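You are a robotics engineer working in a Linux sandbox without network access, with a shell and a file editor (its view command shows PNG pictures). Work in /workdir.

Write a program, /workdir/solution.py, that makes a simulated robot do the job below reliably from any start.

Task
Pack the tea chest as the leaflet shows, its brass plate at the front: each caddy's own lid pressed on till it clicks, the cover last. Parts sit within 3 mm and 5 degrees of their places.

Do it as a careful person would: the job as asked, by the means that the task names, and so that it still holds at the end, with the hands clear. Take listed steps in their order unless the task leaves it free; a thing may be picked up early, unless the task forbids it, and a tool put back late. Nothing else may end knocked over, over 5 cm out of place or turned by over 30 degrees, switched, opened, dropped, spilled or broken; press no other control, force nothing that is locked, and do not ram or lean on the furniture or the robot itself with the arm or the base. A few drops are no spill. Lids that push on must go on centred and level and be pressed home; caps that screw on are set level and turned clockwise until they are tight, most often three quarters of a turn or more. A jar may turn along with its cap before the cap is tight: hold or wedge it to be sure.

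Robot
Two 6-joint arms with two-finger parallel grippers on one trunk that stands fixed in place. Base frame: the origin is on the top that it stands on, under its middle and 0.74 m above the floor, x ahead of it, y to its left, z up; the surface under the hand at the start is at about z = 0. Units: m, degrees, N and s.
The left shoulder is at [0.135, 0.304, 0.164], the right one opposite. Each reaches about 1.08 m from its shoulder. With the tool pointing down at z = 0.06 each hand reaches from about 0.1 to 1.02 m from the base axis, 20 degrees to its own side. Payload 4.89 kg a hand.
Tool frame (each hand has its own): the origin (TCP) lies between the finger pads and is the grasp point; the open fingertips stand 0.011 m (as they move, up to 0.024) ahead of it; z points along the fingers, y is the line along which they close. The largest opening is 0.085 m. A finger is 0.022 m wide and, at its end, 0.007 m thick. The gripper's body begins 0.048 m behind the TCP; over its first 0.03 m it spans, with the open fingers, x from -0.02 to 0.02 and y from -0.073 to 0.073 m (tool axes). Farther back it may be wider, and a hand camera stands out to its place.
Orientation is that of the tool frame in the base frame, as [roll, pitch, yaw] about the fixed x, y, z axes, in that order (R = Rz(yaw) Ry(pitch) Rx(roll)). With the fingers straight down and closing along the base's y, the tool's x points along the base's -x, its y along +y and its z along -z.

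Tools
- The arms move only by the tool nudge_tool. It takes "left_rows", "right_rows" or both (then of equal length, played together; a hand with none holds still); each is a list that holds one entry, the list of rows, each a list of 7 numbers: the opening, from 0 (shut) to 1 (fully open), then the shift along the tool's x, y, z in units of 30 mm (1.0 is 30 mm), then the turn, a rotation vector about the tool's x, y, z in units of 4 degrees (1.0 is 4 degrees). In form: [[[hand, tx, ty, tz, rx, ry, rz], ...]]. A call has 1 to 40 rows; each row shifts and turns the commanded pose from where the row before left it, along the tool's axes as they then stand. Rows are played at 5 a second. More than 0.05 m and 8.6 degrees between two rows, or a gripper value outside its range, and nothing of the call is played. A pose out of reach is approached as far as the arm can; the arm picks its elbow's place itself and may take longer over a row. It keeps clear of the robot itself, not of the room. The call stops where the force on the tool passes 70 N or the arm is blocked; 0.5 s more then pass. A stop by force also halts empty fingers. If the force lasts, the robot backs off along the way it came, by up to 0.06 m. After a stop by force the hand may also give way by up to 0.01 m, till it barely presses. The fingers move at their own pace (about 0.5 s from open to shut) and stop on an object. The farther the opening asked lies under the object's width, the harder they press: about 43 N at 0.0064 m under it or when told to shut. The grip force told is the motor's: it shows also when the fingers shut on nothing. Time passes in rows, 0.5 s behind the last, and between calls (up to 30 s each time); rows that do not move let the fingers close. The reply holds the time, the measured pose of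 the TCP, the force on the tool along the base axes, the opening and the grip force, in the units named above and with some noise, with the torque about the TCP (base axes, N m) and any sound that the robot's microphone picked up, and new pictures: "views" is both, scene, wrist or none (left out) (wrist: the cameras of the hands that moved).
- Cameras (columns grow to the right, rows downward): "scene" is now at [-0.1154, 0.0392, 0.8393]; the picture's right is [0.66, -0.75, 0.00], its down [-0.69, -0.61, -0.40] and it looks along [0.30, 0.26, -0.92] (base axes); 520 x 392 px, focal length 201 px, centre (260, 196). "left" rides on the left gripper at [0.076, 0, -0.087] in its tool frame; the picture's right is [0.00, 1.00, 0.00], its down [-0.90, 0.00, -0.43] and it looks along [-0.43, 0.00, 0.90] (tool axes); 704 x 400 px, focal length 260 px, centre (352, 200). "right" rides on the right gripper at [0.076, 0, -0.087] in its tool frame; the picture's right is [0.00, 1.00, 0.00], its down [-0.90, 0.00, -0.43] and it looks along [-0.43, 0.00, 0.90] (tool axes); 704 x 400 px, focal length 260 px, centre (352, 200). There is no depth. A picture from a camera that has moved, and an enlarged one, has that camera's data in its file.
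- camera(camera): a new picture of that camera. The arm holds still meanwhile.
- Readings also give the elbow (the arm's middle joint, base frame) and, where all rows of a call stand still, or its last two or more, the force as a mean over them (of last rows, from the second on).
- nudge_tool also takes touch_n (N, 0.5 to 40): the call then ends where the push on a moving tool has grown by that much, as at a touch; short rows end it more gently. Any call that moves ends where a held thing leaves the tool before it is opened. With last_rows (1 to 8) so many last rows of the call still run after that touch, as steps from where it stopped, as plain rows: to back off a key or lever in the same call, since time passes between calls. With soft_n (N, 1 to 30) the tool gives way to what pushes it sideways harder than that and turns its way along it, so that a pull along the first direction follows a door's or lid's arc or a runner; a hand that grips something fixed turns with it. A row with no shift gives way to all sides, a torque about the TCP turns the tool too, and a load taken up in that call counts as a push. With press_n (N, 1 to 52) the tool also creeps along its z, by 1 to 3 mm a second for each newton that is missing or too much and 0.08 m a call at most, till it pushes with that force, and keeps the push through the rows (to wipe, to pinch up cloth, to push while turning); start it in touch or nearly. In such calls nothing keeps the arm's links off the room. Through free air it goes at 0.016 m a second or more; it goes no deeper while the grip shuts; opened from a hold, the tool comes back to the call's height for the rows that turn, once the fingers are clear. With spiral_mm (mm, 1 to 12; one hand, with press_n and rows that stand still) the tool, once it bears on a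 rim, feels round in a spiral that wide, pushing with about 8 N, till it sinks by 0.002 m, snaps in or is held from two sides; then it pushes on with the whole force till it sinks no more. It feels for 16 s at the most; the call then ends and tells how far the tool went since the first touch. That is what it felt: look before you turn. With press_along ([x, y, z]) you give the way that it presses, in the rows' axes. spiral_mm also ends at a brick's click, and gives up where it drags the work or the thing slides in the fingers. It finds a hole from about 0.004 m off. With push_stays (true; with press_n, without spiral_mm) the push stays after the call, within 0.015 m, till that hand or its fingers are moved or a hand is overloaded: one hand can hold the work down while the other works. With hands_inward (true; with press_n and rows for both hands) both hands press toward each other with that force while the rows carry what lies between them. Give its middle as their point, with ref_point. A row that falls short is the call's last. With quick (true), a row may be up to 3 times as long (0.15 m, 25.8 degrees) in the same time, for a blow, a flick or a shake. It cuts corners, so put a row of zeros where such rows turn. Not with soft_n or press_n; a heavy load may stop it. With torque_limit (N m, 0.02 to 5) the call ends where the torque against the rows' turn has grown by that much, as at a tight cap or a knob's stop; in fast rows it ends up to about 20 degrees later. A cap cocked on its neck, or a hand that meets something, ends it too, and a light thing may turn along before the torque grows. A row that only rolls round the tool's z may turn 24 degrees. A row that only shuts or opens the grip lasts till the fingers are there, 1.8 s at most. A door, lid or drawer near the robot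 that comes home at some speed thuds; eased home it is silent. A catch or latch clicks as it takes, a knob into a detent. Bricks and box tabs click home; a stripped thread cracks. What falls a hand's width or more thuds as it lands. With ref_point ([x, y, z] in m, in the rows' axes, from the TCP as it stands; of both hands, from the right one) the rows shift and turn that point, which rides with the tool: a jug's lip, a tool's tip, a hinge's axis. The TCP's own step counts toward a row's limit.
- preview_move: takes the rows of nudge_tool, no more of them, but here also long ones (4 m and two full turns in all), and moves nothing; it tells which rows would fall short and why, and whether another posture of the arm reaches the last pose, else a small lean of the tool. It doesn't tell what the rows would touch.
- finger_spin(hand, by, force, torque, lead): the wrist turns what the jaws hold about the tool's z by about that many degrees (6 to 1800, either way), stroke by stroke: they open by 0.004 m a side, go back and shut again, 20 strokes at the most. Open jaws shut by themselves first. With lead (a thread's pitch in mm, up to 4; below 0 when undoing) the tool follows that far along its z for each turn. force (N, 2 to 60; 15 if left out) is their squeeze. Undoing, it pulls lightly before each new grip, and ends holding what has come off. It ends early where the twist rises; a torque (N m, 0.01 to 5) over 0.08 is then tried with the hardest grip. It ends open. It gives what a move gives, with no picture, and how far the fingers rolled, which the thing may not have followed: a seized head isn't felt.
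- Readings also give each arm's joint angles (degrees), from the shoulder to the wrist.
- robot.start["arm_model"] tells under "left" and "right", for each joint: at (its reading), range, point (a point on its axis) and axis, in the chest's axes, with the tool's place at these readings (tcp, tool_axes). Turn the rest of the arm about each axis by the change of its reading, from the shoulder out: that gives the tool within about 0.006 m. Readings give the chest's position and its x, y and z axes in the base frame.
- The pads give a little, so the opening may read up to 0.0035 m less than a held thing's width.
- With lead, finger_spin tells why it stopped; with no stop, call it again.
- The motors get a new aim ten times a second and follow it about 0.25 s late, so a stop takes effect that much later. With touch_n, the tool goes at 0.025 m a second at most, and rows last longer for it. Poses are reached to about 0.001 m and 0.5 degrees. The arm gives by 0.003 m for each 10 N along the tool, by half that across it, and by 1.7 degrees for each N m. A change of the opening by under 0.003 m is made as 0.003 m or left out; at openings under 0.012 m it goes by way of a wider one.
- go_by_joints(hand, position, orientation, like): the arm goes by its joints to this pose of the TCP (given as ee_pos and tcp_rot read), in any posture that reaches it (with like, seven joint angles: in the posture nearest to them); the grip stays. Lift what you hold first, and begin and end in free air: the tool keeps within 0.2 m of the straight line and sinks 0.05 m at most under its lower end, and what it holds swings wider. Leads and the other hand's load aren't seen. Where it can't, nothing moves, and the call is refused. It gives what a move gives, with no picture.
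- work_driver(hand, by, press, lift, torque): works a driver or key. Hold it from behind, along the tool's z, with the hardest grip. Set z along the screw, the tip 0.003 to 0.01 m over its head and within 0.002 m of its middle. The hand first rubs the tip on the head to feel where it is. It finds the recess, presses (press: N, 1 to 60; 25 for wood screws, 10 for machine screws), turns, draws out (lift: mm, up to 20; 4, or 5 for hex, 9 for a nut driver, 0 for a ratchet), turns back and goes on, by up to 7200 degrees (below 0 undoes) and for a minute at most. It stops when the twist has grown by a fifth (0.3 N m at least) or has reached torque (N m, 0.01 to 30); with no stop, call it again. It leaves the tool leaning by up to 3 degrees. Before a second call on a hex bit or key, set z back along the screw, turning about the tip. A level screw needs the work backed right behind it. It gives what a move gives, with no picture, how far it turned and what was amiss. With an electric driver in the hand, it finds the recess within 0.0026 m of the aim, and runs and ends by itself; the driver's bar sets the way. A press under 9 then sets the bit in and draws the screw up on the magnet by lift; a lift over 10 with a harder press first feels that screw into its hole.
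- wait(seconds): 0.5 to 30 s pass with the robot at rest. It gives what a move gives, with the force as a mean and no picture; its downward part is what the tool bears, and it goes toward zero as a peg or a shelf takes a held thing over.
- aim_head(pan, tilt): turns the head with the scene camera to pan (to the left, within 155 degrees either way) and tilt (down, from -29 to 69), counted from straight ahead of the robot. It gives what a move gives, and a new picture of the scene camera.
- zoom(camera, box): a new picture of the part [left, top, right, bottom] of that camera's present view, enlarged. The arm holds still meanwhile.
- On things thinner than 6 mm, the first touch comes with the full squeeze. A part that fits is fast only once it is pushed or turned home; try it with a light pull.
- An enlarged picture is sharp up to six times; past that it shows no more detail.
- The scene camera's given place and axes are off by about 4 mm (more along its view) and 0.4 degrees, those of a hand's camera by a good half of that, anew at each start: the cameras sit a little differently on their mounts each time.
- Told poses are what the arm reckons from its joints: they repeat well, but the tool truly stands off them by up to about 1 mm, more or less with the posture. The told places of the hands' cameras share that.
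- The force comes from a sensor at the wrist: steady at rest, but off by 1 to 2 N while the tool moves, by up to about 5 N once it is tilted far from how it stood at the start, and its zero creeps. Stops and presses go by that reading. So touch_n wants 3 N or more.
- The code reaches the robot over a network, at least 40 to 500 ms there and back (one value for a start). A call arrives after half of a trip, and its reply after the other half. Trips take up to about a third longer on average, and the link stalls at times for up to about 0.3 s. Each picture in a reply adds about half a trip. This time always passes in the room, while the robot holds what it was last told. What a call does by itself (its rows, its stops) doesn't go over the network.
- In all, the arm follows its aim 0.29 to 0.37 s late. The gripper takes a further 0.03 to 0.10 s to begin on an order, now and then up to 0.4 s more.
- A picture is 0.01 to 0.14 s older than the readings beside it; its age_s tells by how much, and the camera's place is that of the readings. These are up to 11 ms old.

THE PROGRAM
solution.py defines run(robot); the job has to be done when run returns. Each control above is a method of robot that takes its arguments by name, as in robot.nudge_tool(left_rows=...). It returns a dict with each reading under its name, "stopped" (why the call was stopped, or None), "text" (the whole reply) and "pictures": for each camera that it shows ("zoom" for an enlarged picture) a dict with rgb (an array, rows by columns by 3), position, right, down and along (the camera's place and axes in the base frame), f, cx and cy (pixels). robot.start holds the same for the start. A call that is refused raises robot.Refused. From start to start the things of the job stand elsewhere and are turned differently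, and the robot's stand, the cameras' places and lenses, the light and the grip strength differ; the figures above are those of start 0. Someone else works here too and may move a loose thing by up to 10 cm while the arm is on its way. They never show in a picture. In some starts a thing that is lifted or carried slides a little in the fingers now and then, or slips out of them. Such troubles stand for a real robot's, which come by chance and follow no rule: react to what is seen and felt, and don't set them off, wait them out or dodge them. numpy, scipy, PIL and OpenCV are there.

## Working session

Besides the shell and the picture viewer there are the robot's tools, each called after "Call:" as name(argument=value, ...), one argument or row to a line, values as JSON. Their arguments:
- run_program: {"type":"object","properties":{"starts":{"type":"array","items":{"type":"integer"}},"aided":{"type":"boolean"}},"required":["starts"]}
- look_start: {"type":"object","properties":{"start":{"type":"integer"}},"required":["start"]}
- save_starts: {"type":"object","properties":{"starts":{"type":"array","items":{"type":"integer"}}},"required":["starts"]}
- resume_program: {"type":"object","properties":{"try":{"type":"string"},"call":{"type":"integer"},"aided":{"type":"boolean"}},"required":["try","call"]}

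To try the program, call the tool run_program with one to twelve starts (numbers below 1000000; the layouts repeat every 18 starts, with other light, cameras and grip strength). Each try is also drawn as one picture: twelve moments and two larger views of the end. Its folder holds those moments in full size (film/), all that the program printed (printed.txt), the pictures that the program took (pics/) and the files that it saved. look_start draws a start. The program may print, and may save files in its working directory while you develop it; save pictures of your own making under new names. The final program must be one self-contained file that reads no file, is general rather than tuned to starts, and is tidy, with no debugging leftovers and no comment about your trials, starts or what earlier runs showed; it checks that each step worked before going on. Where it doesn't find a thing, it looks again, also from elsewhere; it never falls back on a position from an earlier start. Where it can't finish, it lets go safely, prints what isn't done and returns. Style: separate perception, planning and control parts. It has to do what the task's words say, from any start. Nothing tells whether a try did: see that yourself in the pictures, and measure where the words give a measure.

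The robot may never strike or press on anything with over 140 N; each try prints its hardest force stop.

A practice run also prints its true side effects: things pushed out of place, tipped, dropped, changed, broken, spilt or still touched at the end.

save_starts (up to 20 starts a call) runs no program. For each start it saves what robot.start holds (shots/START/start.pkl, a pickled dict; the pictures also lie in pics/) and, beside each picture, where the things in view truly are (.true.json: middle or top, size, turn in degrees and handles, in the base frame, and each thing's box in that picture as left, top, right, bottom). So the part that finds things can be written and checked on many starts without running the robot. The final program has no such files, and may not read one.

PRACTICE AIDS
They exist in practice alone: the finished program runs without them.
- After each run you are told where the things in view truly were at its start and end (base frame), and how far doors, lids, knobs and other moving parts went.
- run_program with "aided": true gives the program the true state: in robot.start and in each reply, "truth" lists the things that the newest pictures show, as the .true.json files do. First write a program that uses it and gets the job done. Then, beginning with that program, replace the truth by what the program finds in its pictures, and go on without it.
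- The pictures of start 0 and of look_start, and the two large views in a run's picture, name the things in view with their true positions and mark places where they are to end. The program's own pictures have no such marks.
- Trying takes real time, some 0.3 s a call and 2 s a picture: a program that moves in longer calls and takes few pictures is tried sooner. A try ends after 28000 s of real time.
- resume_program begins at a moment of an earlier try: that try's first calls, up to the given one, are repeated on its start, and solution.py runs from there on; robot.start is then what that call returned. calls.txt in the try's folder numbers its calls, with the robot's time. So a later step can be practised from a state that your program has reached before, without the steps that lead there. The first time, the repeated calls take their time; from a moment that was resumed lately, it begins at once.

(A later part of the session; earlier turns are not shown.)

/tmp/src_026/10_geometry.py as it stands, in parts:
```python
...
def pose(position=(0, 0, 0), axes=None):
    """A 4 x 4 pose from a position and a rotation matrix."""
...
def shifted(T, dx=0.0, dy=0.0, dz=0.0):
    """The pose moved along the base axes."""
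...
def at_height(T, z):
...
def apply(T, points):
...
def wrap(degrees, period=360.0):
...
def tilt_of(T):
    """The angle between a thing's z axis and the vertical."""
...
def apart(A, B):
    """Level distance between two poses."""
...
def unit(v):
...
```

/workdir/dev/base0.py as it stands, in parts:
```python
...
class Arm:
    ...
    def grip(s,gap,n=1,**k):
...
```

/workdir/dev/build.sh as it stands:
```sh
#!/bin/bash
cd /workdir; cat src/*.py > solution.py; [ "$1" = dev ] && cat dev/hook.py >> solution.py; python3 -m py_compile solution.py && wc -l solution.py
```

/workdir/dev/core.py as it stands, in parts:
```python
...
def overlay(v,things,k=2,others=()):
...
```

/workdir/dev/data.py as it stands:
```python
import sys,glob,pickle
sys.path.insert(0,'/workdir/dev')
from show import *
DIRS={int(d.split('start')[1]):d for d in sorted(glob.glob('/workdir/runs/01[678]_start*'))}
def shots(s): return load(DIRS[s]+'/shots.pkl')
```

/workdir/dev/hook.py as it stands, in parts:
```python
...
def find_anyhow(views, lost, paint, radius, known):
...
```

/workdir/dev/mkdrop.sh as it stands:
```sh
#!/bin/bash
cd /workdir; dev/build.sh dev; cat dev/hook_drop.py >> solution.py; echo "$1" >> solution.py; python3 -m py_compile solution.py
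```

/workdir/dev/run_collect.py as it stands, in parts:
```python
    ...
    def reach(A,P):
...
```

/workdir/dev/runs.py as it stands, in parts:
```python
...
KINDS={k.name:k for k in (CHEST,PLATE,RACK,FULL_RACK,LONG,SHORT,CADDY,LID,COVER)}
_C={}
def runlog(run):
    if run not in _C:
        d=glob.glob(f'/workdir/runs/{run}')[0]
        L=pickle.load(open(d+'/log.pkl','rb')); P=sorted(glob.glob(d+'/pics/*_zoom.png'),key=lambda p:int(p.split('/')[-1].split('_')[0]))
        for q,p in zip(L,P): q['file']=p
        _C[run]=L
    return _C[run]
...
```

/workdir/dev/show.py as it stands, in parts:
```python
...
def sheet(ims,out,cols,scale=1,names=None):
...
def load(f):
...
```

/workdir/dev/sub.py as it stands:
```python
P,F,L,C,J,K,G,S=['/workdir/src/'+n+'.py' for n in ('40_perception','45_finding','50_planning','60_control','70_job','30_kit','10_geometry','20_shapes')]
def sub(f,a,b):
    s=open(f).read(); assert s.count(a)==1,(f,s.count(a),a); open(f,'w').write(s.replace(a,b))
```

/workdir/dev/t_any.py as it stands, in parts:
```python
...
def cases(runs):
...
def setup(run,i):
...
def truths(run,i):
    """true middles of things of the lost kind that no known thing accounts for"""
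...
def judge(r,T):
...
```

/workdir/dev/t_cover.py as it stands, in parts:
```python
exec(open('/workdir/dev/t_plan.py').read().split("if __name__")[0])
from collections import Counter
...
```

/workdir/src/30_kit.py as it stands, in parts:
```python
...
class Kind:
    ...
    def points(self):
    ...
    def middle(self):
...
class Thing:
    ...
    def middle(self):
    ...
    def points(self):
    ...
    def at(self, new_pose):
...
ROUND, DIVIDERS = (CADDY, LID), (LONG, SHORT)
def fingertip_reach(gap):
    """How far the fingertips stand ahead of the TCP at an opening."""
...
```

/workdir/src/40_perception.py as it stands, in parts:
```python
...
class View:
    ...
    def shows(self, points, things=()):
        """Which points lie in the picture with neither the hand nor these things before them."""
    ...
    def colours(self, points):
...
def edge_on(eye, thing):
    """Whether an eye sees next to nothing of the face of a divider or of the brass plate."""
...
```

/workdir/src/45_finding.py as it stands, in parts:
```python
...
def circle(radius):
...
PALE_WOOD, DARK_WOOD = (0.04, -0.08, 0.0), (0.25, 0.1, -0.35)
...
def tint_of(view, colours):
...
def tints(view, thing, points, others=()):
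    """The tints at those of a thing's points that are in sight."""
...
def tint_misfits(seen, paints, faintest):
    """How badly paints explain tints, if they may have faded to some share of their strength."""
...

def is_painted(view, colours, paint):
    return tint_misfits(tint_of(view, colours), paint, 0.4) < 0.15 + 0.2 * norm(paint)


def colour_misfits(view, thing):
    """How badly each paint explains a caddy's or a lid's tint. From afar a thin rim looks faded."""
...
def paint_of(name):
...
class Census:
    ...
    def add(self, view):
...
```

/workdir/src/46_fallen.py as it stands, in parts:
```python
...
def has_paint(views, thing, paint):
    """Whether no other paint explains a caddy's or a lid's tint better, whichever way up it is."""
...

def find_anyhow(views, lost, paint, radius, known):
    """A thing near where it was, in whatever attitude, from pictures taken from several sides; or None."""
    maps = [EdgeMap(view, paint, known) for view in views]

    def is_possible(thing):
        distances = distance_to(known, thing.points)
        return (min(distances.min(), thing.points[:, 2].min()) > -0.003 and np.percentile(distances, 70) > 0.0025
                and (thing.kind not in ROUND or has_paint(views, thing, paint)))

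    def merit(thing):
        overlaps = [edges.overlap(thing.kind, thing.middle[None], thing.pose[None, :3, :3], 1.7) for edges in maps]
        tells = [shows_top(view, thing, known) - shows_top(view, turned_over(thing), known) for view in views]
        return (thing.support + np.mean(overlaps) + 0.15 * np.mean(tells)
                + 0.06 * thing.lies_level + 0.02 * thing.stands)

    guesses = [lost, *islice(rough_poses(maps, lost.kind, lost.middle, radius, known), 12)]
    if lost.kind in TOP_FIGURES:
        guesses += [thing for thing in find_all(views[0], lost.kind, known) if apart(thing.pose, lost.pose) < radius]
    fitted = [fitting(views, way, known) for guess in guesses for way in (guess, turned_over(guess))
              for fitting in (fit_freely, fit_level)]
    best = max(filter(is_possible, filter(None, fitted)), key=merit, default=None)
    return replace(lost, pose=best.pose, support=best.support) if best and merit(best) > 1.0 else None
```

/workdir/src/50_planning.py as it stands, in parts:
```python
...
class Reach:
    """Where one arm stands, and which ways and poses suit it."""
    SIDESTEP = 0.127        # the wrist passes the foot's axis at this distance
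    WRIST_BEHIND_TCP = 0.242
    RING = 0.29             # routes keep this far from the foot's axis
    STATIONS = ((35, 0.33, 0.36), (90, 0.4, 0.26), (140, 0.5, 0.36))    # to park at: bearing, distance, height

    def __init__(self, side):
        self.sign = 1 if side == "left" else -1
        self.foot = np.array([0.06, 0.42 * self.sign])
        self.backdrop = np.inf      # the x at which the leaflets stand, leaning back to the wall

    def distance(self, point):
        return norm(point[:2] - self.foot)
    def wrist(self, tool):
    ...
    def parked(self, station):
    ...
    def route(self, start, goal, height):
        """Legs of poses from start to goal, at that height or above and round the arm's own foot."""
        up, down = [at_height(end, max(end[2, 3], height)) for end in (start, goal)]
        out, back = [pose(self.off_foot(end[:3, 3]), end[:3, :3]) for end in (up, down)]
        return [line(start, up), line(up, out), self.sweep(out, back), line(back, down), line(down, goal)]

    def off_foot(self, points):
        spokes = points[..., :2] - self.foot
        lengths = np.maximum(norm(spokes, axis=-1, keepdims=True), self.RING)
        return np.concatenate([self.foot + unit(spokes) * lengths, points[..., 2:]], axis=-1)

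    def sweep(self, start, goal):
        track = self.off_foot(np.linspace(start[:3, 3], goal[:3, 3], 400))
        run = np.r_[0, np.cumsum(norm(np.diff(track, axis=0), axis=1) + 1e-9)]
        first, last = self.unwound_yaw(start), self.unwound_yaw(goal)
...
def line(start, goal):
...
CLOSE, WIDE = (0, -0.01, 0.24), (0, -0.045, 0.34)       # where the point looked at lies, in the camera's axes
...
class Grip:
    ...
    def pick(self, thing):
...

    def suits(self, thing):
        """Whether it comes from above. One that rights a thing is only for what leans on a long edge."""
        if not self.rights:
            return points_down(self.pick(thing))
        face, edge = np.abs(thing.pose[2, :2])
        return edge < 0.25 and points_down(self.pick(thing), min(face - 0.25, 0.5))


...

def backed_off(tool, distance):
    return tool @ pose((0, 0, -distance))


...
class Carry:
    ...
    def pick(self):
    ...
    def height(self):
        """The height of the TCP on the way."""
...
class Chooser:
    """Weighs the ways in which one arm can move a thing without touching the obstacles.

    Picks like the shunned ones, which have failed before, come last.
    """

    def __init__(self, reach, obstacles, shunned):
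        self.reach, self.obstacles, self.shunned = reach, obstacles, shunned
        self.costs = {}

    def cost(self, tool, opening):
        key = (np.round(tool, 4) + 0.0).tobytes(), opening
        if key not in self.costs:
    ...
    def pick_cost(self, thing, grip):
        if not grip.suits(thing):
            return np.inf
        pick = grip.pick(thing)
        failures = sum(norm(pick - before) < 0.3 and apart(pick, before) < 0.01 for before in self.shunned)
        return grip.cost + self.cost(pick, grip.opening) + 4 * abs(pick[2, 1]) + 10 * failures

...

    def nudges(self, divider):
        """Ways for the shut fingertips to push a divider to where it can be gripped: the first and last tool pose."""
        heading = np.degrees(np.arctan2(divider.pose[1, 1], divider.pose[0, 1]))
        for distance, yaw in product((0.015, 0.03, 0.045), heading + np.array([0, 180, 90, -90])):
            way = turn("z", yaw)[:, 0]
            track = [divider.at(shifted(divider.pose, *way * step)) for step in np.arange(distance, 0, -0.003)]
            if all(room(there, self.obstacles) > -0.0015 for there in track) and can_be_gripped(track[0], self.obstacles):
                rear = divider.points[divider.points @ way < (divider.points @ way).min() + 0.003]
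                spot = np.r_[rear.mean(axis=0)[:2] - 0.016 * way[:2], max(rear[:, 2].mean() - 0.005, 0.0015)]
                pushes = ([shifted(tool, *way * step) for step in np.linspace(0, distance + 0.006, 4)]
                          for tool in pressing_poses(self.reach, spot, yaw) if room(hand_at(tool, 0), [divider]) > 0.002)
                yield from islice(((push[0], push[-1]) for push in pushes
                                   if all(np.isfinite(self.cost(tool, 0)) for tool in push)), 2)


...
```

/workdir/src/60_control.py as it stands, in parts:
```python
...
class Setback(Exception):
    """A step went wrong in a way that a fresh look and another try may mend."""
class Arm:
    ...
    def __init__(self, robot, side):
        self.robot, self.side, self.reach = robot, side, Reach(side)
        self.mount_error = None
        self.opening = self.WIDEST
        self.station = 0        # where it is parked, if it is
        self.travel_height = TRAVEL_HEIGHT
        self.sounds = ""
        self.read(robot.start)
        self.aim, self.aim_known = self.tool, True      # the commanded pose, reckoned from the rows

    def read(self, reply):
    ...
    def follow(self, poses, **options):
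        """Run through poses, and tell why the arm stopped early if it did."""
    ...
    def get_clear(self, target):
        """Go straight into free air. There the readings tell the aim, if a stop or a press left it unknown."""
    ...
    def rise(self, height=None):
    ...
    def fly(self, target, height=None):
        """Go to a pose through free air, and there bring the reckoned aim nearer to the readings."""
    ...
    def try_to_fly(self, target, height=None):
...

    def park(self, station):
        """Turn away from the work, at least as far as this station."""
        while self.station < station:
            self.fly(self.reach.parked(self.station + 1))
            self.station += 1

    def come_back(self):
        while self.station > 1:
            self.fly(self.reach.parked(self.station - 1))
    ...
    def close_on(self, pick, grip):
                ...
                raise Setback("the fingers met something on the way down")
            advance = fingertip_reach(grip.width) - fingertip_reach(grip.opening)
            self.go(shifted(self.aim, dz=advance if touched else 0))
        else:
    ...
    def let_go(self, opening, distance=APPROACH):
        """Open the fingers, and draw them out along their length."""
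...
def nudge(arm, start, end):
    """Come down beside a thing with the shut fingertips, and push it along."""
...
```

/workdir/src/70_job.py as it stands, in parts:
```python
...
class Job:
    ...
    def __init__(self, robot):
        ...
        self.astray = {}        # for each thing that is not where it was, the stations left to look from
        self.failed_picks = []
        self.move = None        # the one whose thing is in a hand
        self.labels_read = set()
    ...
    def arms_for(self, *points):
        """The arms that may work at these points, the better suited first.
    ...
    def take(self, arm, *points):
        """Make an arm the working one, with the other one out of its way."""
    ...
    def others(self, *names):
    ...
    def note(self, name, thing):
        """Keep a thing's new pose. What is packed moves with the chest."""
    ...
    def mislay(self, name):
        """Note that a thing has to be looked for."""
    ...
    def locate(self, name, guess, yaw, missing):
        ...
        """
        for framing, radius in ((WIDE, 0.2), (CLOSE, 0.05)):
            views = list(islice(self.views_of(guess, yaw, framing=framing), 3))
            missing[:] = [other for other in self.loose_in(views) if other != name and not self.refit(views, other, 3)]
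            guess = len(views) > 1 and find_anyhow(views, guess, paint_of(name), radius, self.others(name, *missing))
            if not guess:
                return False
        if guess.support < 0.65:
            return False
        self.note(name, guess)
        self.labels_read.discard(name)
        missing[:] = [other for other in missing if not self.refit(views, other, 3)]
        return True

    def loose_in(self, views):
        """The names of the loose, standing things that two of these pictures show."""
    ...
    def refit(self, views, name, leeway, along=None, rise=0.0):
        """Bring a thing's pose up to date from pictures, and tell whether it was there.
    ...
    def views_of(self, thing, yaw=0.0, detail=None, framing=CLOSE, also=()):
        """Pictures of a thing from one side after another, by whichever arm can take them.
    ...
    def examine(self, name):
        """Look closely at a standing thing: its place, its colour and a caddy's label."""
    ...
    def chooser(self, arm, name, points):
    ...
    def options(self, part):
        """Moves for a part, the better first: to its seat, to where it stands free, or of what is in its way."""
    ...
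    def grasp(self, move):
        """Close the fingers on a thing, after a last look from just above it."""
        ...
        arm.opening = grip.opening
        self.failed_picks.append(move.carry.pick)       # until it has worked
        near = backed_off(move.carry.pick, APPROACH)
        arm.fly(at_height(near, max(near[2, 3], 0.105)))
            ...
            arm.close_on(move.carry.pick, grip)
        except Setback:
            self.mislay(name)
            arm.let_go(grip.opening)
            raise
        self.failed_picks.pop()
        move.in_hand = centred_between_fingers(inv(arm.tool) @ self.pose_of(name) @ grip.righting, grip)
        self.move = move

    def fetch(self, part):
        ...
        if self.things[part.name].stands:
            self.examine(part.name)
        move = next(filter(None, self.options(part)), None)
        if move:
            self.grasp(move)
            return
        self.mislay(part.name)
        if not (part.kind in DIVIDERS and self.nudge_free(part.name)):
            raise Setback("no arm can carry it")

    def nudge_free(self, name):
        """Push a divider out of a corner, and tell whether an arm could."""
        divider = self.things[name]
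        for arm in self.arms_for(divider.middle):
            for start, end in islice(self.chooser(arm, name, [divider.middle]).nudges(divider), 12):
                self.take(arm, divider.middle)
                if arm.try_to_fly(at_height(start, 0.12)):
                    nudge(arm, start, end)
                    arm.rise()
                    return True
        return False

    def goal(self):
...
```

```bash
cd /workdir/dev && cat > t_wood.py <<'E'
from t_any import *
C=cases(sorted(os.path.basename(d) for d in glob.glob('/workdir/runs/03[3-8]_*') if os.path.exists(d+'/log.pkl')))
rows=[]; import runs
last=None
for run,i in C:
    if run!=last: runs._C.clear(); last=run
    nn,k,p,paint,rad,known,res=runlog(run)[i]['anyhow']
    if res is None or 'divider' not in k: continue
    views,lost,paint,rad,known,res=setup(run,i); t=lost.at(res); j=judge(t,truths(run,i))
    h=t.kind.points[:,1].max()-.004
    for v in views:
        sx=np.sign(apply(inv(t.pose),v.eye)[0])
        if edge_on(v.eye,t): continue
        s=tints(v,t,[(.002*sx,y,z) for y in np.linspace(-h,h,14) for z in (.005,.016,.028,.039)],known)
        if len(s)>10: rows.append((run,i,j,rad,s))
pickle.dump(rows,open('keep/wood.pkl','wb'))
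E
python3 t_wood.py | cut -c1-200; cat > t_x.py <<'E'
from core import *
rows=pickle.load(open('keep/wood.pkl','rb'))
from collections import Counter
print(Counter(r[2] for r in rows))
im=np.full((500,1500,3),255,np.uint8)
for run,i,j,rad,s in sorted(rows,key=lambda r:r[2]!='FALSE'):
    if j not in ('ok','FLIP','FALSE'): continue
    c=(255,0,0) if j=='FALSE' else (0,0,255)
    for p in s[::3]:
        for k,(a,b) in enumerate(((0,1),(2,0),(2,1))): cv2.circle(im,(int(500*k+250+p[a]*400),int(250-p[b]*400)),1,c,-1)
for k in range(3):
    for g in np.arange(-.6,.61,.2):
        cv2.line(im,(int(500*k+250+g*400),0),(int(500*k+250+g*400),500),(0,0,0) if abs(g)<.01 else (200,200,200)); cv2.line(im,(0,int(250+g*400)),(1500,int(250+g*400)),(0,0,0) if abs(g)<.01 else (200,200,200))
cv2.imwrite('/workdir/pics/a.png',im[...,::-1])
E
python3 t_x.py
```

```text
Counter({'ok': 766, 'FALSE': 159, 'near': 21, 'FLIP': 6, 'TILT': 4})
```

View /workdir/pics/a.png

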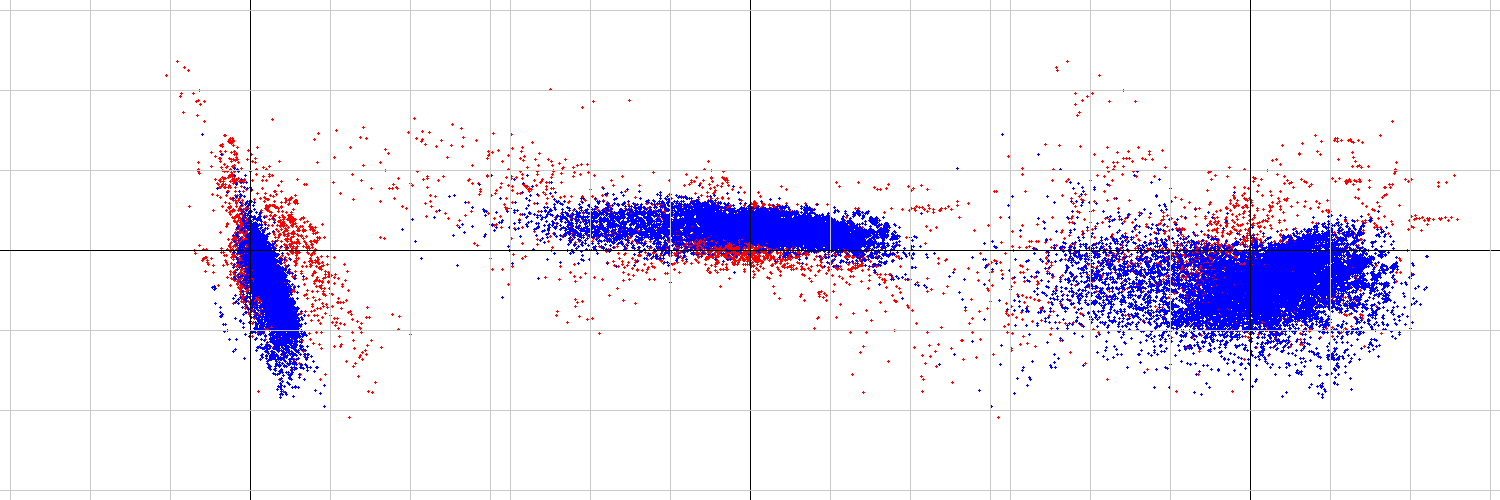

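```bash
cd /workdir/dev && cat > e7.py <<'E'
from sub import *
sub(F,'''def is_painted(view, colours, paint):
    return tint_misfits(tint_of(view, colours), paint, 0.4) < 0.15 + 0.2 * norm(paint)
''','''def is_painted(view, colours, paint):
    """Which colours may be those of a paint, in the light or in the shade."""
    misfits = [tint_misfits(tint_of(view, colours) + (0, 0, shade), paint, 0.4) for shade in (0, 0.33)]
    return np.minimum(*misfits) < 0.15 + 0.2 * norm(paint)
''')
E
python3 e7.py; cat > t_replay.py <<'E'
from t_any import *
import runs
if not os.path.exists('keep/any_cases.pkl'):
    out=[];seen=set()
    for run in sorted(os.path.basename(d) for d in glob.glob('/workdir/runs/03[3-8]_*') if os.path.exists(d+'/log.pkl')):
        runs._C.clear()
        for _,i in cases([run]):
            nn,k,p,paint,rad,known,res=runlog(run)[i]['anyhow']; T=truths(run,i); lost=Thing(KINDS[k],p)
            near=[c for c,t in T if norm(c[:2]-lost.middle[:2])<rad]
            j=judge(res is not None and lost.at(res) or None,T)
            key=(run,rad,tuple(np.round(near[0]/.015)) if near else None,j)
            if key in seen and not(near and j!='ok'): continue
            seen.add(key); out.append((run,i,bool(near),rad,k,j))
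    pickle.dump(out,open('keep/any_cases.pkl','wb'))
C=pickle.load(open('keep/any_cases.pkl','rb'))
if len(sys.argv)<2:
    from collections import Counter
    print(len(C),sorted(Counter(c[2:4]+c[5:] for c in C).items()))
else:
    last=None
    for n in eval(sys.argv[1]):
        run,i,near,rad,k,j=C[n]
        if run!=last: runs._C.clear(); last=run
        views,lost,paint,rad,known,res=setup(run,i); t0=time.time()
        r=find_anyhow(views,lost,paint,rad,known)
        print(n,run,i,near,rad,k[:5],j,judge(r,truths(run,i)),r and round(r.support,2),round(time.time()-t0),flush=True)
E
python3 t_replay.py | cut -c1-600
```

```text
202 [((False, 0.05, 'FALSE'), 5), ((False, 0.05, 'none'), 5), ((False, 0.2, 'FALSE'), 7), ((False, 0.2, 'none'), 6), ((True, 0.05, 'FALSE'), 2), ((True, 0.05, 'FLIP'), 1), ((True, 0.05, 'near'), 3), ((True, 0.05, 'ok'), 68), ((True, 0.2, 'FALSE'), 14), ((True, 0.2, 'FLIP'), 4), ((True, 0.2, 'TILT'), 2), ((True, 0.2, 'near'), 17), ((True, 0.2, 'none'), 14), ((True, 0.2, 'ok'), 54)]
```

```bash
cd /workdir/dev && export OMP_NUM_THREADS=1 OPENBLAS_NUM_THREADS=1; (nohup python3 t_replay.py 'range(0,101)' > keep/rep_a.txt 2>&1 &); (nohup python3 t_replay.py 'range(101,202)' > keep/rep_b.txt 2>&1 &); sleep 3
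cat > e8.py <<'E'
from sub import *
# routes keep the wrist off the foot as well
sub(L,'''    RING = 0.29             # routes keep this far from the foot's axis
''','''    RING, WRIST_RING = 0.29, 0.21       # on a route the TCP and the wrist keep so far from the foot's axis
''')
sub(L,'''        out, back = [pose(self.off_foot(end[:3, 3]), end[:3, :3]) for end in (up, down)]
        return [line(start, up), line(up, out), self.sweep(out, back), line(back, down), line(down, goal)]

    def off_foot(self, points):
        spokes = points[..., :2] - self.foot
        lengths = np.maximum(norm(spokes, axis=-1, keepdims=True), self.RING)
        return np.concatenate([self.foot + unit(spokes) * lengths, points[..., 2:]], axis=-1)

    def sweep(self, start, goal):
        track = self.off_foot(np.linspace(start[:3, 3], goal[:3, 3], 400))
''','''        out, back = [pose(self.off_foot(end[:3, 3], self.RING), end[:3, :3]) for end in (up, down)]
        between = [shifted(tool, *self.off_foot(self.wrist(tool), self.WRIST_RING) - self.wrist(tool))
                   for tool in (out, *self.sweep(out, back))]
        sweep = [tool for before, after in zip(between, between[1:]) for tool in line(before, after)]
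        return [line(start, up), line(up, between[0]), sweep, line(between[-1], down), line(down, goal)]

    def off_foot(self, points, least):
        spokes = points[..., :2] - self.foot
        lengths = np.maximum(norm(spokes, axis=-1, keepdims=True), least)
        return np.concatenate([self.foot + unit(spokes) * lengths, points[..., 2:]], axis=-1)

    def sweep(self, start, goal):
        track = self.off_foot(np.linspace(start[:3, 3], goal[:3, 3], 400), self.RING)
''')
# parking: by the joints where the route is barred
sub(C,'''        self.read(robot.start)
''','''        self.posture = [float(angle) for angle in robot.start[f"{side}_joint angles"]]
        self.read(robot.start)
''')
sub(C,'''        while self.station < station:
            self.fly(self.reach.parked(self.station + 1))
            self.station += 1
''','''        while self.station < station:
            target = self.reach.parked(self.station + 1)
            if not self.try_to_fly(target):
                self.go_by_joints(target)
            self.station += 1
''')
sub(C,'''    def park(self, station):''','''    def go_by_joints(self, target):
        """Go to a pose to which the usual route is barred, and arrive in the usual posture."""
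        self.rise(0.22)
        angles = Rotation.from_matrix(target[:3, :3]).as_euler("xyz", degrees=True)
        self.read(self.robot.go_by_joints(hand=self.side, position=target[:3, 3].tolist(),
                                          orientation=angles.tolist(), like=self.posture))
        self.aim, self.aim_known = self.tool, False
        self.get_clear(target)

    def park(self, station):''')
# grounded grips: both fingertips down
sub(C,'''            advance = fingertip_reach(grip.width) - fingertip_reach(grip.opening)
''','''            if touched and abs(pick[2, 1]) > 0.03:
                self.follow(line(self.aim, levelled(self.aim, grip.opening)), touch_n=3)
            advance = fingertip_reach(grip.width) - fingertip_reach(grip.opening)
''')
sub(L,'''def backed_off(tool, distance):''','''def levelled(tool, opening):
    """The pose rolled round its lower fingertip until both tips are at one height."""
    upward = np.sign(tool[2, 1]) * tool[:3, 1]
    tip = pose(apply(tool, (0, 0, fingertip_reach(opening))) - upward * opening / 2)
    roll, _ = Rotation.align_vectors([upward * (1, 1, 0)], [upward])
    return tip @ pose(axes=roll.as_matrix()) @ inv(tip) @ tool


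def backed_off(tool, distance):''')
# a second close look
sub(J,'''        for framing, radius in ((WIDE, 0.2), (CLOSE, 0.05)):
            views = list(islice(self.views_of(guess, yaw, framing=framing), 3))
            missing[:] = [other for other in self.loose_in(views) if other != name and not self.refit(views, other, 3)]
            guess = len(views) > 1 and find_anyhow(views, guess, paint_of(name), radius, self.others(name, *missing))
            if not guess:
                return False
        if guess.support < 0.65:
            return False
        self.note(name, guess)
        self.labels_read.discard(name)
        missing[:] = [other for other in missing if not self.refit(views, other, 3)]
        return True
''','''        for framing, aside, radius, convincing in ((WIDE, 0, 0.2, 1), (CLOSE, 0, 0.05, 0.72), (CLOSE, 45, 0.05, 0.65)):
            views = list(islice(self.views_of(guess, yaw + aside, framing=framing), 3))
            missing[:] = [other for other in self.loose_in(views) if other != name and not self.refit(views, other, 3)]
            guess = len(views) > 1 and find_anyhow(views, guess, paint_of(name), radius, self.others(name, *missing))
            if not guess:
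                break
            if guess.support > convincing:
                self.note(name, guess)
                self.labels_read.discard(name)
                missing[:] = [other for other in missing if not self.refit(views, other, 3)]
                return True
        return False
''')
E
python3 e8.py; cat t_plan.py t_push.py | cut -c1-200
```

```text
import sys,glob,time,pickle
for f in sorted(glob.glob('/workdir/src/*.py')): exec(compile(open(f).read(),f,'exec'))
np.set_printoptions(precision=2,suppress=True,linewidth=170)
KINDS={k.name:k for k in (CHEST,PLATE,RACK,FULL_RACK,LONG,SHORT,CADDY,LID,COVER)}
class R:
    Refused=KeyError
    start={f'{s}_{k}':v for s,y in (('left',.3),('right',-.3)) for k,v in dict(ee_pos=[.5,y,.3],tcp_rot=[180,0,180],finger_gap=.085,wrist_force=[0,0,0],wrist_torque=[0,0,0]).items()}
class V:
    def frames(s,p): return np.ones(1,bool)
Arm.can_follow=lambda s,l:True
Job.calibrate=lambda s,a:None
def _take(s,arm,*p): s.other(arm).station=max(s.other(arm).station,s.other(arm).reach.station_clear_of(p)); arm.station=0; s.arm=arm
Job.take=_take; Job.examine=lambda s,n:s.labels_read.add(n); Job.survey=lambda s,*a:[V()]
def is_bare(*a): return True
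def mk(W,packed):
    j=Job(R()); j.things=dict(W); j.note('chest',j.things['chest']); j.packed=set(packed); return j
def lean(T): return f"{np.degrees(np.arcsin(np.clip(T[2,0],-1,1))):.0f}/{np.degrees(np.arcsin(np.clip(T[2,1],-1,1))):.0f}y{yaw_of(T):.0f}"
def solve(j,name,most=7):
    part=next(p for p in LEAFLET if p.name==name); out=[]
    for _ in range(most):
        if j.things[name].stands: j.labels_read.add(name)
        m=next(filter(None,j.options(part)),None)
        if not m: out.append('STUCK drags %d'%sum(len(list(j.chooser(a,name,[j.things[name].middle]).nudges(j.things[name]))) for a in j.arms_for(j.things[name].middle))); break
        txt=''
        while True:
            txt+=f"{m.arm.side[0]}:w{m.carry.grip.width*1000:.0f}{'g'*m.carry.grip.grounded}{'R%.0f'%tilt_of(m.carry.grip.righting) if m.carry.grip.rights else ''} {lean(m.carry.pick)}>{lean(m.carry.d
            if not m.onward: break
            m=m.onward
        g=j.pose_of(m.base)@m.seat; j.note(m.name,j.things[m.name].at(g))
        if m.base not in (None,'rack'): out.append('SEAT'); j.packed.add(name); break
        out.append(f"{'' if m.name==name else m.name+'>'}{m.base or 'tab'} "+txt)
    return out
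if __name__=='__main__':
    RES={**pickle.load(open('keep/r1.pkl','rb')),**pickle.load(open('keep/r2.pkl','rb'))}
    for n in eval(sys.argv[1]):
        if n not in RES: continue
        name,p,W,packed=RES[n]; W={k:Thing(KINDS[a],b) for k,(a,b) in W.items()}
        part=next(q for q in LEAFLET if q.name==name); W[name]=Thing(part.kind,p)
        if part.kind is LID: c=name.replace('lid','caddy'); W[c]=Thing(CADDY,W['chest'].pose@at_height(part.seat,FLOOR)); packed={*packed,c}
        t0=time.time(); print(n,name[:8],f"t{tilt_of(p):.0f} z{W[name].middle[2]*1000:.0f}",' | '.join(solve(j:=mk(W,packed),name)+(solve(j,'second short divider') if name[0]=='f' and 'second short di
import re,glob,sys,collections
D=collections.defaultdict(list)
for f in sorted(glob.glob(f'/workdir/runs/{sys.argv[1]}_*/log.txt')):
    cur=None;part=None
    for l in open(f):
        m=re.search(r'\] install (.*)',l)
        if m: part=m.group(1).strip()
        if '] set_down' in l: cur=[]
        elif cur is not None and ' at (' in l:
            m=re.search(r'aim \[(.*?)\] F \[(.*?)\]',l); a=list(map(float,m.group(1).split())); F=list(map(float,m.group(2).split())); cur.append((a,F,l.rstrip().endswith(' 5')))
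        elif cur and ('=> set_down' in l or 'SETBACK set_down' in l):
            base=cur[0][1][2]; s=[]
            for (a,F,t),(b,_,_) in zip(cur[1:],cur):
                if t: s.append('|'); continue
                s.append(('~' if abs(a[2]-b[2])<0.1 else '')+f'{F[2]-base:.1f}')
            k='long' if 'long' in part else part.split()[-1]
            D[k].append(f.split('_')[-1][5:-8]+': '+' '.join(s)); cur=None
for k in sys.argv[2:]:
    print(k); print('\n'.join(D[k]) if k in('long','divider','cover') else ' ; '.join(x.split('|')[0] for x in D[k]))
```

```bash
cd /workdir/dev && cat > e9.py <<'E'
from sub import *
sub(L,'''        failures = sum(norm(pick - before) < 0.3 and apart(pick, before) < 0.01 for before in self.shunned)
''','''        tips = grip.fingertips(thing)
        failures = sum(np.exp(-(norm(tips - pair) / 0.03) ** 2) for before in self.shunned for pair in (before, before[::-1]))
''')
sub(L,'''    Picks like the shunned ones, which have failed before, come last.
''','''    Picks that bring the fingertips near to a shunned pair of points, where one has failed, come last.
''')
sub(L,'''    def suits(self, thing):''','''    def fingertips(self, thing):
        return apply(self.pick(thing), [(0, side * self.opening / 2, fingertip_reach(self.opening)) for side in (-1, 1)])

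    def suits(self, thing):''')
sub(J,'''        self.failed_picks.append(move.carry.pick)       # until it has worked
''','''        self.failed_picks.append(grip.fingertips(self.things[name]))        # until it has worked
''')
sub(J,'''        self.failed_picks.append(move.carry.pick)
        goal, rims''','''        self.failed_picks.append(move.carry.grip.fingertips(origin))
        goal, rims''')
sub(J,'''        self.failed_picks = []
''','''        self.failed_picks = []  # where the fingertips were
        self.misses = 0         # grasps that have failed in a row
''')
sub(J,'''        except Setback:
            self.mislay(name)
            arm.let_go(grip.opening)
            raise
        self.failed_picks.pop()
''','''        except Setback:
            self.misses += 1
            self.mislay(name)
            arm.let_go(grip.opening)
            raise
        self.misses = 0
        self.failed_picks.pop()
''')
sub(J,'''            self.examine(part.name)
        move = next(filter(None, self.options(part)), None)
        if move:
            self.grasp(move)
            return
        self.mislay(part.name)
        if not (part.kind in DIVIDERS and self.nudge_free(part.name)):
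            raise Setback("no arm can carry it")

    def nudge_free(self, name):
        """Push a divider out of a corner, and tell whether an arm could."""
        divider = self.things[name]
        for arm in self.arms_for(divider.middle):
            for start, end in islice(self.chooser(arm, name, [divider.middle]).nudges(divider), 12):
                self.take(arm, divider.middle)
                if arm.try_to_fly(at_height(start, 0.12)):
                    nudge(arm, start, end)
''','''            self.examine(part.name)
        elif self.misses > 2 and self.nudge_free(part.name, (0.045, 0.03)):
            return
        move = next(filter(None, self.options(part)), None)
        if move:
            self.grasp(move)
        elif not self.nudge_free(part.name, (0.015, 0.03, 0.045)):
            self.mislay(part.name)
            raise Setback("no arm can carry it")

    def nudge_free(self, name, distances):
        """Push a divider out of a corner, by the first of these distances that will do; tell whether an arm could."""
        divider = self.things[name]
        for arm in self.arms_for(divider.middle) if divider.kind in DIVIDERS else ():
            for start, end in islice(self.chooser(arm, name, [divider.middle]).nudges(divider, distances), 12):
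                self.take(arm, divider.middle)
                if arm.try_to_fly(at_height(start, 0.12)):
                    self.misses = 0
                    self.mislay(name)
                    nudge(arm, start, end)
''')
sub(L,'''    def nudges(self, divider):''','''    def nudges(self, divider, distances):''')
sub(L,'''        heading = np.degrees(np.arctan2(divider.pose[1, 1], divider.pose[0, 1]))
        for distance, yaw in product((0.015, 0.03, 0.045), heading + np.array([0, 180, 90, -90])):''','''        heading = wrap(np.degrees(np.arctan2(divider.pose[1, 1], divider.pose[0, 1])) - 135, 180) + 135
        for distance, yaw in product(distances, heading + np.array([0, 180, 90, -90])):''')
sub('/workdir/dev/t_plan.py',"nudges(j.things[name])","nudges(j.things[name],(.015,.03,.045))")
sub('/workdir/dev/t_plan.py',"wrist_torque=[0,0,0])","wrist_torque=[0,0,0],**{'joint angles':[0]*7})")
E
python3 e9.py; cd ..; dev/build.sh dev; python3 -c "
import pickle,glob
s=pickle.load(open(sorted(glob.glob('shots/*/start.pkl'))[0],'rb'));print([k for k in s if 'joint' in k])"; cd dev; timeout 500 python3 t_plan.py 'range(12)' | cut -c1-160; wc -l keep/rep_*.txt; grep -n "nudge" hook.py | cut -c150-400
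```

```text
2594 solution.py
['left_joint angles', 'right_joint angles']
0 long div t109 z38 rack l:w44g 13/-19y48>-16/33y-148 r:w4 16/33y-32>-30/0y90  | SEAT 1s
1 first sh t0 z26 SEAT | rack l:w4 -0/0y90>0/0y90  | SEAT 2s
2 second s t39 z20 STUCK drags 0 2s
3 long div t95 z22 rack l:w44 12/-5y-85>-21/38y-141 r:w4 -0/45y0>-30/0y90  | SEAT 1s
4 first sh t31 z34 rack l:w4 -9/30y57>0/0y90  | SEAT 2s
5 second s t96 z4 rack l:w44g 1/-6y-72>38/-21y38 r:w4 0/-45y150>-60/0y90 l:w4 -60/-0y-90>0/0y90  | SEAT 2s
6 long div t90 z44 rack l:w44 0/0y33>0/-45y0 r:w4 -0/45y0>0/0y90  | SEAT 2s
7 first sh t75 z24 cover>tab l:w22 0/0y8>0/0y-0  | STUCK drags 18 9s
8 second s t89 z1 rack l:w44g 0/1y36>-0/45y-180 r:w4 0/-45y-180>0/0y90  | SEAT 2s
9 long div t15 z46 rack l:w4 15/-0y89>0/0y90  | SEAT 1s
10 first sh t90 z2 rack l:w44g 0/-0y-26>-0/45y-150 r:w4 0/-45y-150>0/0y90  | SEAT 2s
11 second s t90 z20 rack l:w44g 0/0y-83>0/-45y0 r:w4 -0/45y0>0/0y90  | SEAT 2s
  4 keep/rep_a.txt
  4 keep/rep_b.txt
  8 total
) - t0; a[2] += _S['t'] - s0
t', 'set_down', 'put_down', 'plan_relay', 'hand_over', 'nudge_free', 'press_home', 'centre', 'install'):
```

```bash
cd /workdir && sleep 570; wc -l dev/keep/rep_*.txt; top -bn1 | head -12 | cut -c1-100
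```

```text
  44 dev/keep/rep_a.txt
  48 dev/keep/rep_b.txt
  92 total
top - 09:05:39 up  7:55,  0 users,  load average: 2.05, 2.03, 1.58
Tasks: 83 total, 3 running, 80 sleep, 0 d-sleep, 0 stopped, 0 zombie
%Cpu(s):100.0 us,  0.0 sy,  0.0 ni,  0.0 id,  0.0 wa,  0.0 hi,  0.0 si,  0.0 st 
MiB Mem :   3984.7 total,   2890.8 free,    936.9 used,    387.6 buff/cache     
MiB Swap:      0.0 total,      0.0 free,      0.0 used.   3047.8 avail Mem 

  PID USER      PR  NI    VIRT    RES    SHR S  %CPU  %MEM     TIME+ COMMAND
 6186 agent     20   0  787652 372292  59068 R  98.7   9.1  10:31.52 python3.13
 6188 agent     20   0  788376 372852  58784 R  98.7   9.1  10:30.00 python3.13
    1 root      10 -10   66044  13892   9960 S   0.0   0.3   1:41.87 process_a+
    2 root      20   0       0      0      0 S   0.0   0.0   0:00.01 kthreadd
    3 root      20   0       0      0      0 S   0.0   0.0   0:00.00 pool_work+
```

```bash
cd /workdir; wc -l dev/keep/rep_*.txt; pgrep -af t_replay; cat dev/keep/rep_[ab].txt | awk '{print $4,$5,$7,"->",$8}' | sort | uniq -c | cut -c1-100; grep -c "misses" src/70_job.py
```

```text
  93 dev/keep/rep_a.txt
  94 dev/keep/rep_b.txt
 187 total
      4 False 0.05 FALSE -> FALSE
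      1 False 0.05 FALSE -> none
      3 False 0.05 none -> FALSE
      2 False 0.05 none -> none
      6 False 0.2 FALSE -> FALSE
      1 False 0.2 FALSE -> none
      2 False 0.2 none -> FALSE
      4 False 0.2 none -> none
      1 True 0.05 FALSE -> ok
      2 True 0.05 near -> ok
      1 True 0.05 ok -> FLIP
     62 True 0.05 ok -> ok
      9 True 0.2 FALSE -> FALSE
      1 True 0.2 FALSE -> TILT
      2 True 0.2 FALSE -> none
      2 True 0.2 FALSE -> ok
      1 True 0.2 FLIP -> TILT
      1 True 0.2 FLIP -> near
      2 True 0.2 FLIP -> ok
      1 True 0.2 TILT -> TILT
      1 True 0.2 TILT -> near
      6 True 0.2 near -> near
      8 True 0.2 near -> ok
      4 True 0.2 none -> FALSE
      1 True 0.2 none -> near
      3 True 0.2 none -> none
      6 True 0.2 none -> ok
      1 True 0.2 ok -> FALSE
      1 True 0.2 ok -> near
     48 True 0.2 ok -> ok
5
```

```bash
cd /workdir && sleep 100; cat dev/keep/rep_[ab].txt | awk '$5=="0.05" && $8!="ok" && $8!="none" || $4=="True" && $5=="0.2" && ($8=="none"||$8=="FALSE")' | cut -c1-100; cat dev/keep/rep_[ab].txt | awk '$5=="0.05" && $8=="ok"{print $9}' | sort | head -12 | tr '\n' ' '
```

```text
12 034_start24 31 False 0.05 short FALSE FALSE 0.67 10
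18 034_start24 60 False 0.05 short none FALSE 0.79 11
38 034_start36 61 True 0.2 long  none none None 18
39 034_start36 64 True 0.2 long  FALSE FALSE 0.58 13
40 034_start36 67 False 0.05 long  none FALSE 0.59 14
41 034_start36 70 True 0.2 long  none none None 14
45 034_start36 88 True 0.2 long  none FALSE 0.7 23
73 034_start43 35 True 0.2 short ok FALSE 0.89 11
80 034_start43 60 True 0.2 short FALSE none None 12
81 034_start43 63 False 0.05 short FALSE FALSE 0.66 11
87 034_start43 106 True 0.2 short FALSE FALSE 0.79 14
89 034_start43 115 True 0.05 lid ok FLIP 0.89 10
90 034_start43 121 True 0.2 short FALSE FALSE 0.87 14
91 034_start43 128 True 0.2 short FALSE FALSE 0.68 17
92 034_start43 135 True 0.2 short FALSE FALSE 0.74 15
117 034_start46 56 True 0.2 short FALSE FALSE 0.89 10
118 034_start46 59 False 0.05 short FALSE FALSE 0.78 11
121 034_start46 69 False 0.05 short none FALSE 0.59 10
122 034_start46 151 True 0.2 short FALSE FALSE 0.85 11
123 034_start46 157 True 0.2 short FALSE FALSE 0.91 10
130 034_start48 65 True 0.2 short FALSE FALSE 0.61 10
132 034_start48 71 True 0.2 short none FALSE 0.76 9
133 034_start48 74 True 0.2 short FALSE none None 10
134 034_start48 80 True 0.2 short none FALSE 0.57 10
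137 034_start48 125 False 0.05 short FALSE FALSE 0.66 14
138 034_start48 128 True 0.2 short none none None 10
171 038_start36 35 True 0.2 long  none FALSE 0.57 11
198 038_start49 19 True 0.2 long  ok FALSE 0.92 14
0.68 0.69 0.71 0.73 0.74 0.74 0.77 0.77 0.78 0.78 0.79 0.79 
```

```bash
cd /workdir/dev && cat > t_x.py <<'E'
from t_any import *
import runs
C=pickle.load(open('keep/any_cases.pkl','rb')); ims=[];labs=[]
for n in eval(sys.argv[1]):
    run,i=C[n][:2]; views,lost,paint,rad,known,res=setup(run,i)
    r=find_anyhow(views,lost,paint,rad,known); T=truths(run,i)
    print(n,r and (r.middle*1000,round(tilt_of(r.pose))),[(c*1000,t) for c,t in T])
    for v in views[:2]: ims.append(overlay(v,[r] if r else [],1,known)); labs.append(str(n))
    runs._C.clear()
sheet(ims,'/workdir/pics/a.png',4,0.65,labs)
E
python3 t_x.py '[18,73,118,198,90,123]' | cut -c1-200
```

```text
18 (array([ 506.78, -161.57,   23.56]), 15) [(array([220., 209.,  18.]), 55)]
73 (array([333.79, 630.05,  33.31]), 36) [(array([282., 588.,  18.]), 130)]
118 (array([317.94, -41.21,  41.48]), 124) [(array([213., 219.,  59.]), 90)]
198 (array([354.79, 686.46,  32.11]), 145) [(array([330., 620.,  21.]), 25)]
90 (array([375.5 , 474.56,  27.05]), 158) [(array([282., 488.,  52.]), 31), (array([201., 691.,  59.]), 90)]
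123 (array([232.56, -13.64,  59.95]), 143) [(array([199., 220.,  63.]), 90), (array([253., 231.,  60.]), 92)]
```

View /workdir/pics/a.png

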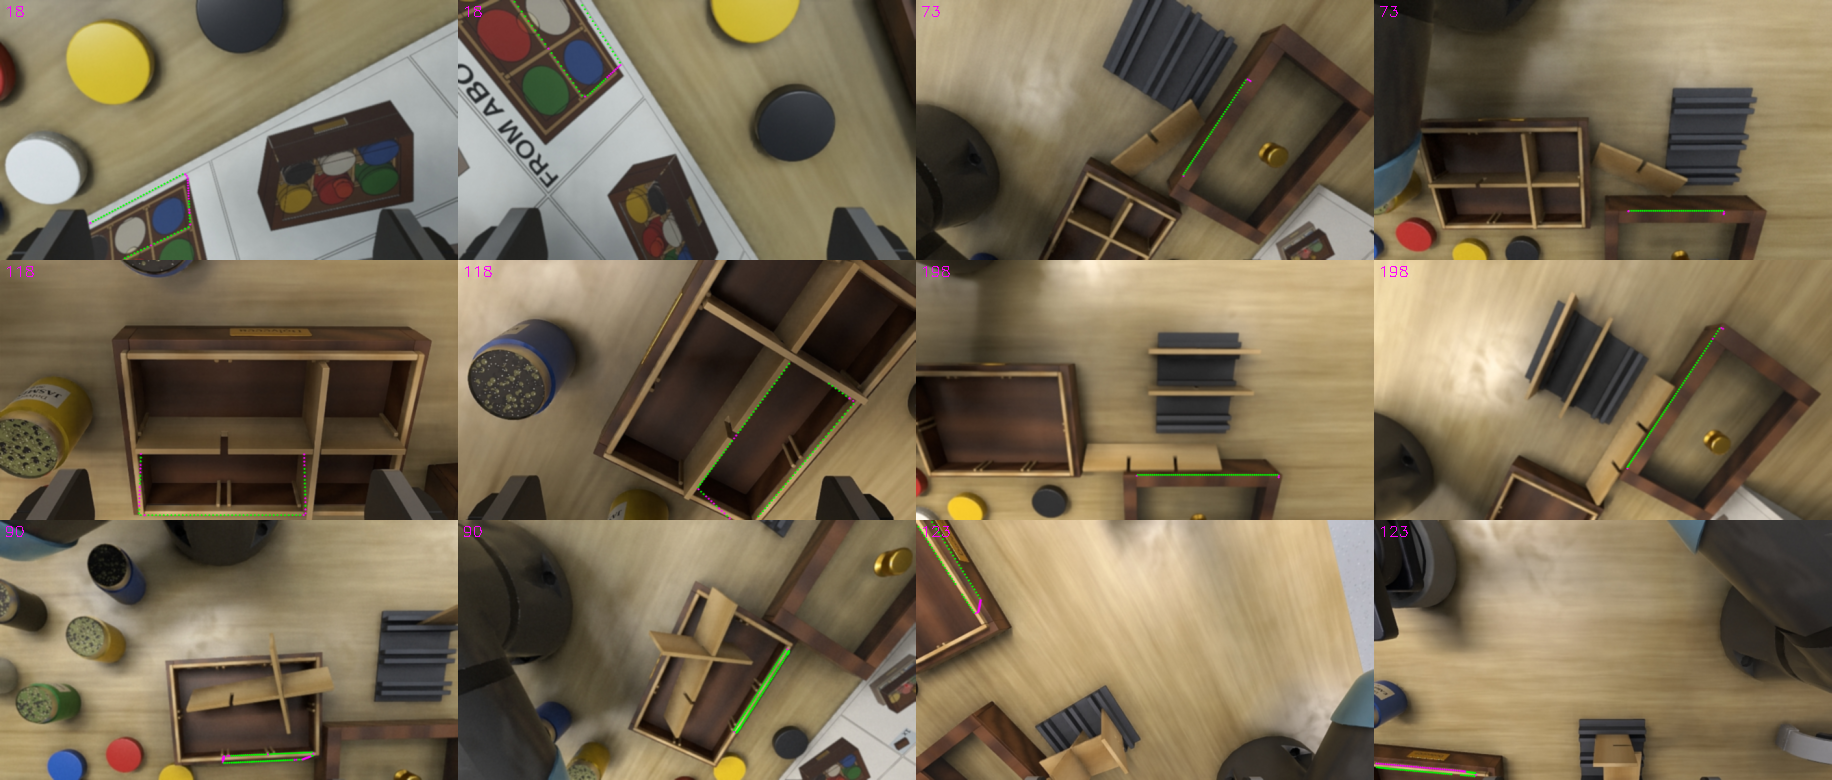

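```bash
cd /workdir/dev && cat > t_x.py <<'E'
from core import *
from collections import defaultdict
rows=pickle.load(open('keep/wood.pkl','rb')); D=defaultdict(list)
for run,i,j,rad,s in rows: D[run,i,j,rad].append(s)
for shades in ((0,.33),(0,.33,.6)):
  for want in (('ok','FLIP'),('FALSE',)):
    out=[]
    for (run,i,j,rad),ss in D.items():
        if j not in want: continue
        ok=[np.min([tint_misfits(s+(0,0,sh),PALE_WOOD,.4) for sh in shades],axis=0)<.15+.2*norm(PALE_WOOD) for s in ss]
        out.append((np.concatenate(ok).mean(),max(o.sum() for o in ok)/56))
    out=np.array(out); print(shades,want,len(out),'share',np.percentile(out[:,0],[0,1,5,25,50,75]),'most',np.percentile(out[:,1],[0,1,5,25,50,75]), 'pass',((out[:,0]>.75)&(out[:,1]>.4)).mean())
E
python3 t_x.py | cut -c1-200
```

```text
(0, 0.33) ('ok', 'FLIP') 270 share [0.51 0.61 0.87 0.99 1.   1.  ] most [0.41 0.64 0.79 0.98 1.   1.  ] pass 0.9814814814814815
(0, 0.33) ('FALSE',) 80 share [0.01 0.03 0.19 0.69 0.97 1.  ] most [0.02 0.03 0.18 0.6  0.9  1.  ] pass 0.7125
(0, 0.33, 0.6) ('ok', 'FLIP') 270 share [0.57 0.73 0.87 1.   1.   1.  ] most [0.57 0.64 0.79 1.   1.   1.  ] pass 0.9851851851851852
(0, 0.33, 0.6) ('FALSE',) 80 share [0.07 0.22 0.46 0.81 0.99 1.  ] most [0.07 0.16 0.32 0.64 0.91 1.  ] pass 0.75
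```

```bash
cd /workdir/dev && cat > e10.py <<'E'
from sub import *
X='/workdir/src/46_fallen.py'
sub(X,'''def find_anyhow(''','''def shows_wood(views, divider, known):
    """Whether a good part of a divider's face is in sight, and looks like its wood on the whole."""
    ys = np.linspace(-0.93, 0.93, 12) * divider.kind.points[:, 1].max()
    faces = apply(divider.pose, list(product((-0.002, 0.002), ys, (0.006, 0.022, 0.038))))
    wooden = [is_painted(view, view.colours(faces), PALE_WOOD)[view.shows(faces, [divider, *known])]
              for view in views if not edge_on(view.eye, divider)]
    return max(map(np.sum, wooden), default=0) > 0.2 * len(faces) and np.concatenate(wooden).mean() > 0.6


def find_anyhow(''')
sub(X,'''                and (thing.kind not in ROUND or has_paint(views, thing, paint)))
''','''                and (thing.kind not in ROUND or has_paint(views, thing, paint))
                and (thing.kind not in DIVIDERS or shows_wood(views, thing, known)))
''')
E
python3 e10.py; export OMP_NUM_THREADS=1 OPENBLAS_NUM_THREADS=1; python3 t_replay.py '[12,18,39,45,73,81,87,90,91,92]' > keep/x1.txt & python3 t_replay.py '[117,118,122,123,132,137,171,198,89]' > keep/x2.txt; wait; cat keep/x[12].txt | cut -c1-100; cd ..;  dev/mkdrop.sh '_P = {LONG: .7, SHORT: .9}; _MOST = 2; _ONLY = DIVIDERS; _TMAX = 1100'
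```

```text
12 034_start24 31 False 0.05 short FALSE FALSE 0.67 12
18 034_start24 60 False 0.05 short none none None 13
39 034_start36 64 True 0.2 long  FALSE FALSE 0.58 16
45 034_start36 88 True 0.2 long  none FALSE 0.7 23
73 034_start43 35 True 0.2 short ok ok 0.71 11
81 034_start43 63 False 0.05 short FALSE FALSE 0.66 11
87 034_start43 106 True 0.2 short FALSE FALSE 0.79 12
90 034_start43 121 True 0.2 short FALSE FALSE 0.87 13
91 034_start43 128 True 0.2 short FALSE FALSE 0.68 15
92 034_start43 135 True 0.2 short FALSE FALSE 0.71 14
117 034_start46 56 True 0.2 short FALSE FALSE 0.74 10
118 034_start46 59 False 0.05 short FALSE FALSE 0.87 9
122 034_start46 151 True 0.2 short FALSE FALSE 0.76 11
123 034_start46 157 True 0.2 short FALSE FALSE 0.91 10
132 034_start48 71 True 0.2 short none none None 11
137 034_start48 125 False 0.05 short FALSE FALSE 0.66 15
171 038_start36 35 True 0.2 long  none FALSE 0.57 13
198 038_start49 19 True 0.2 long  ok ok 0.68 15
89 034_start43 115 True 0.05 lid ok FLIP 0.89 10
2604 solution.py
```

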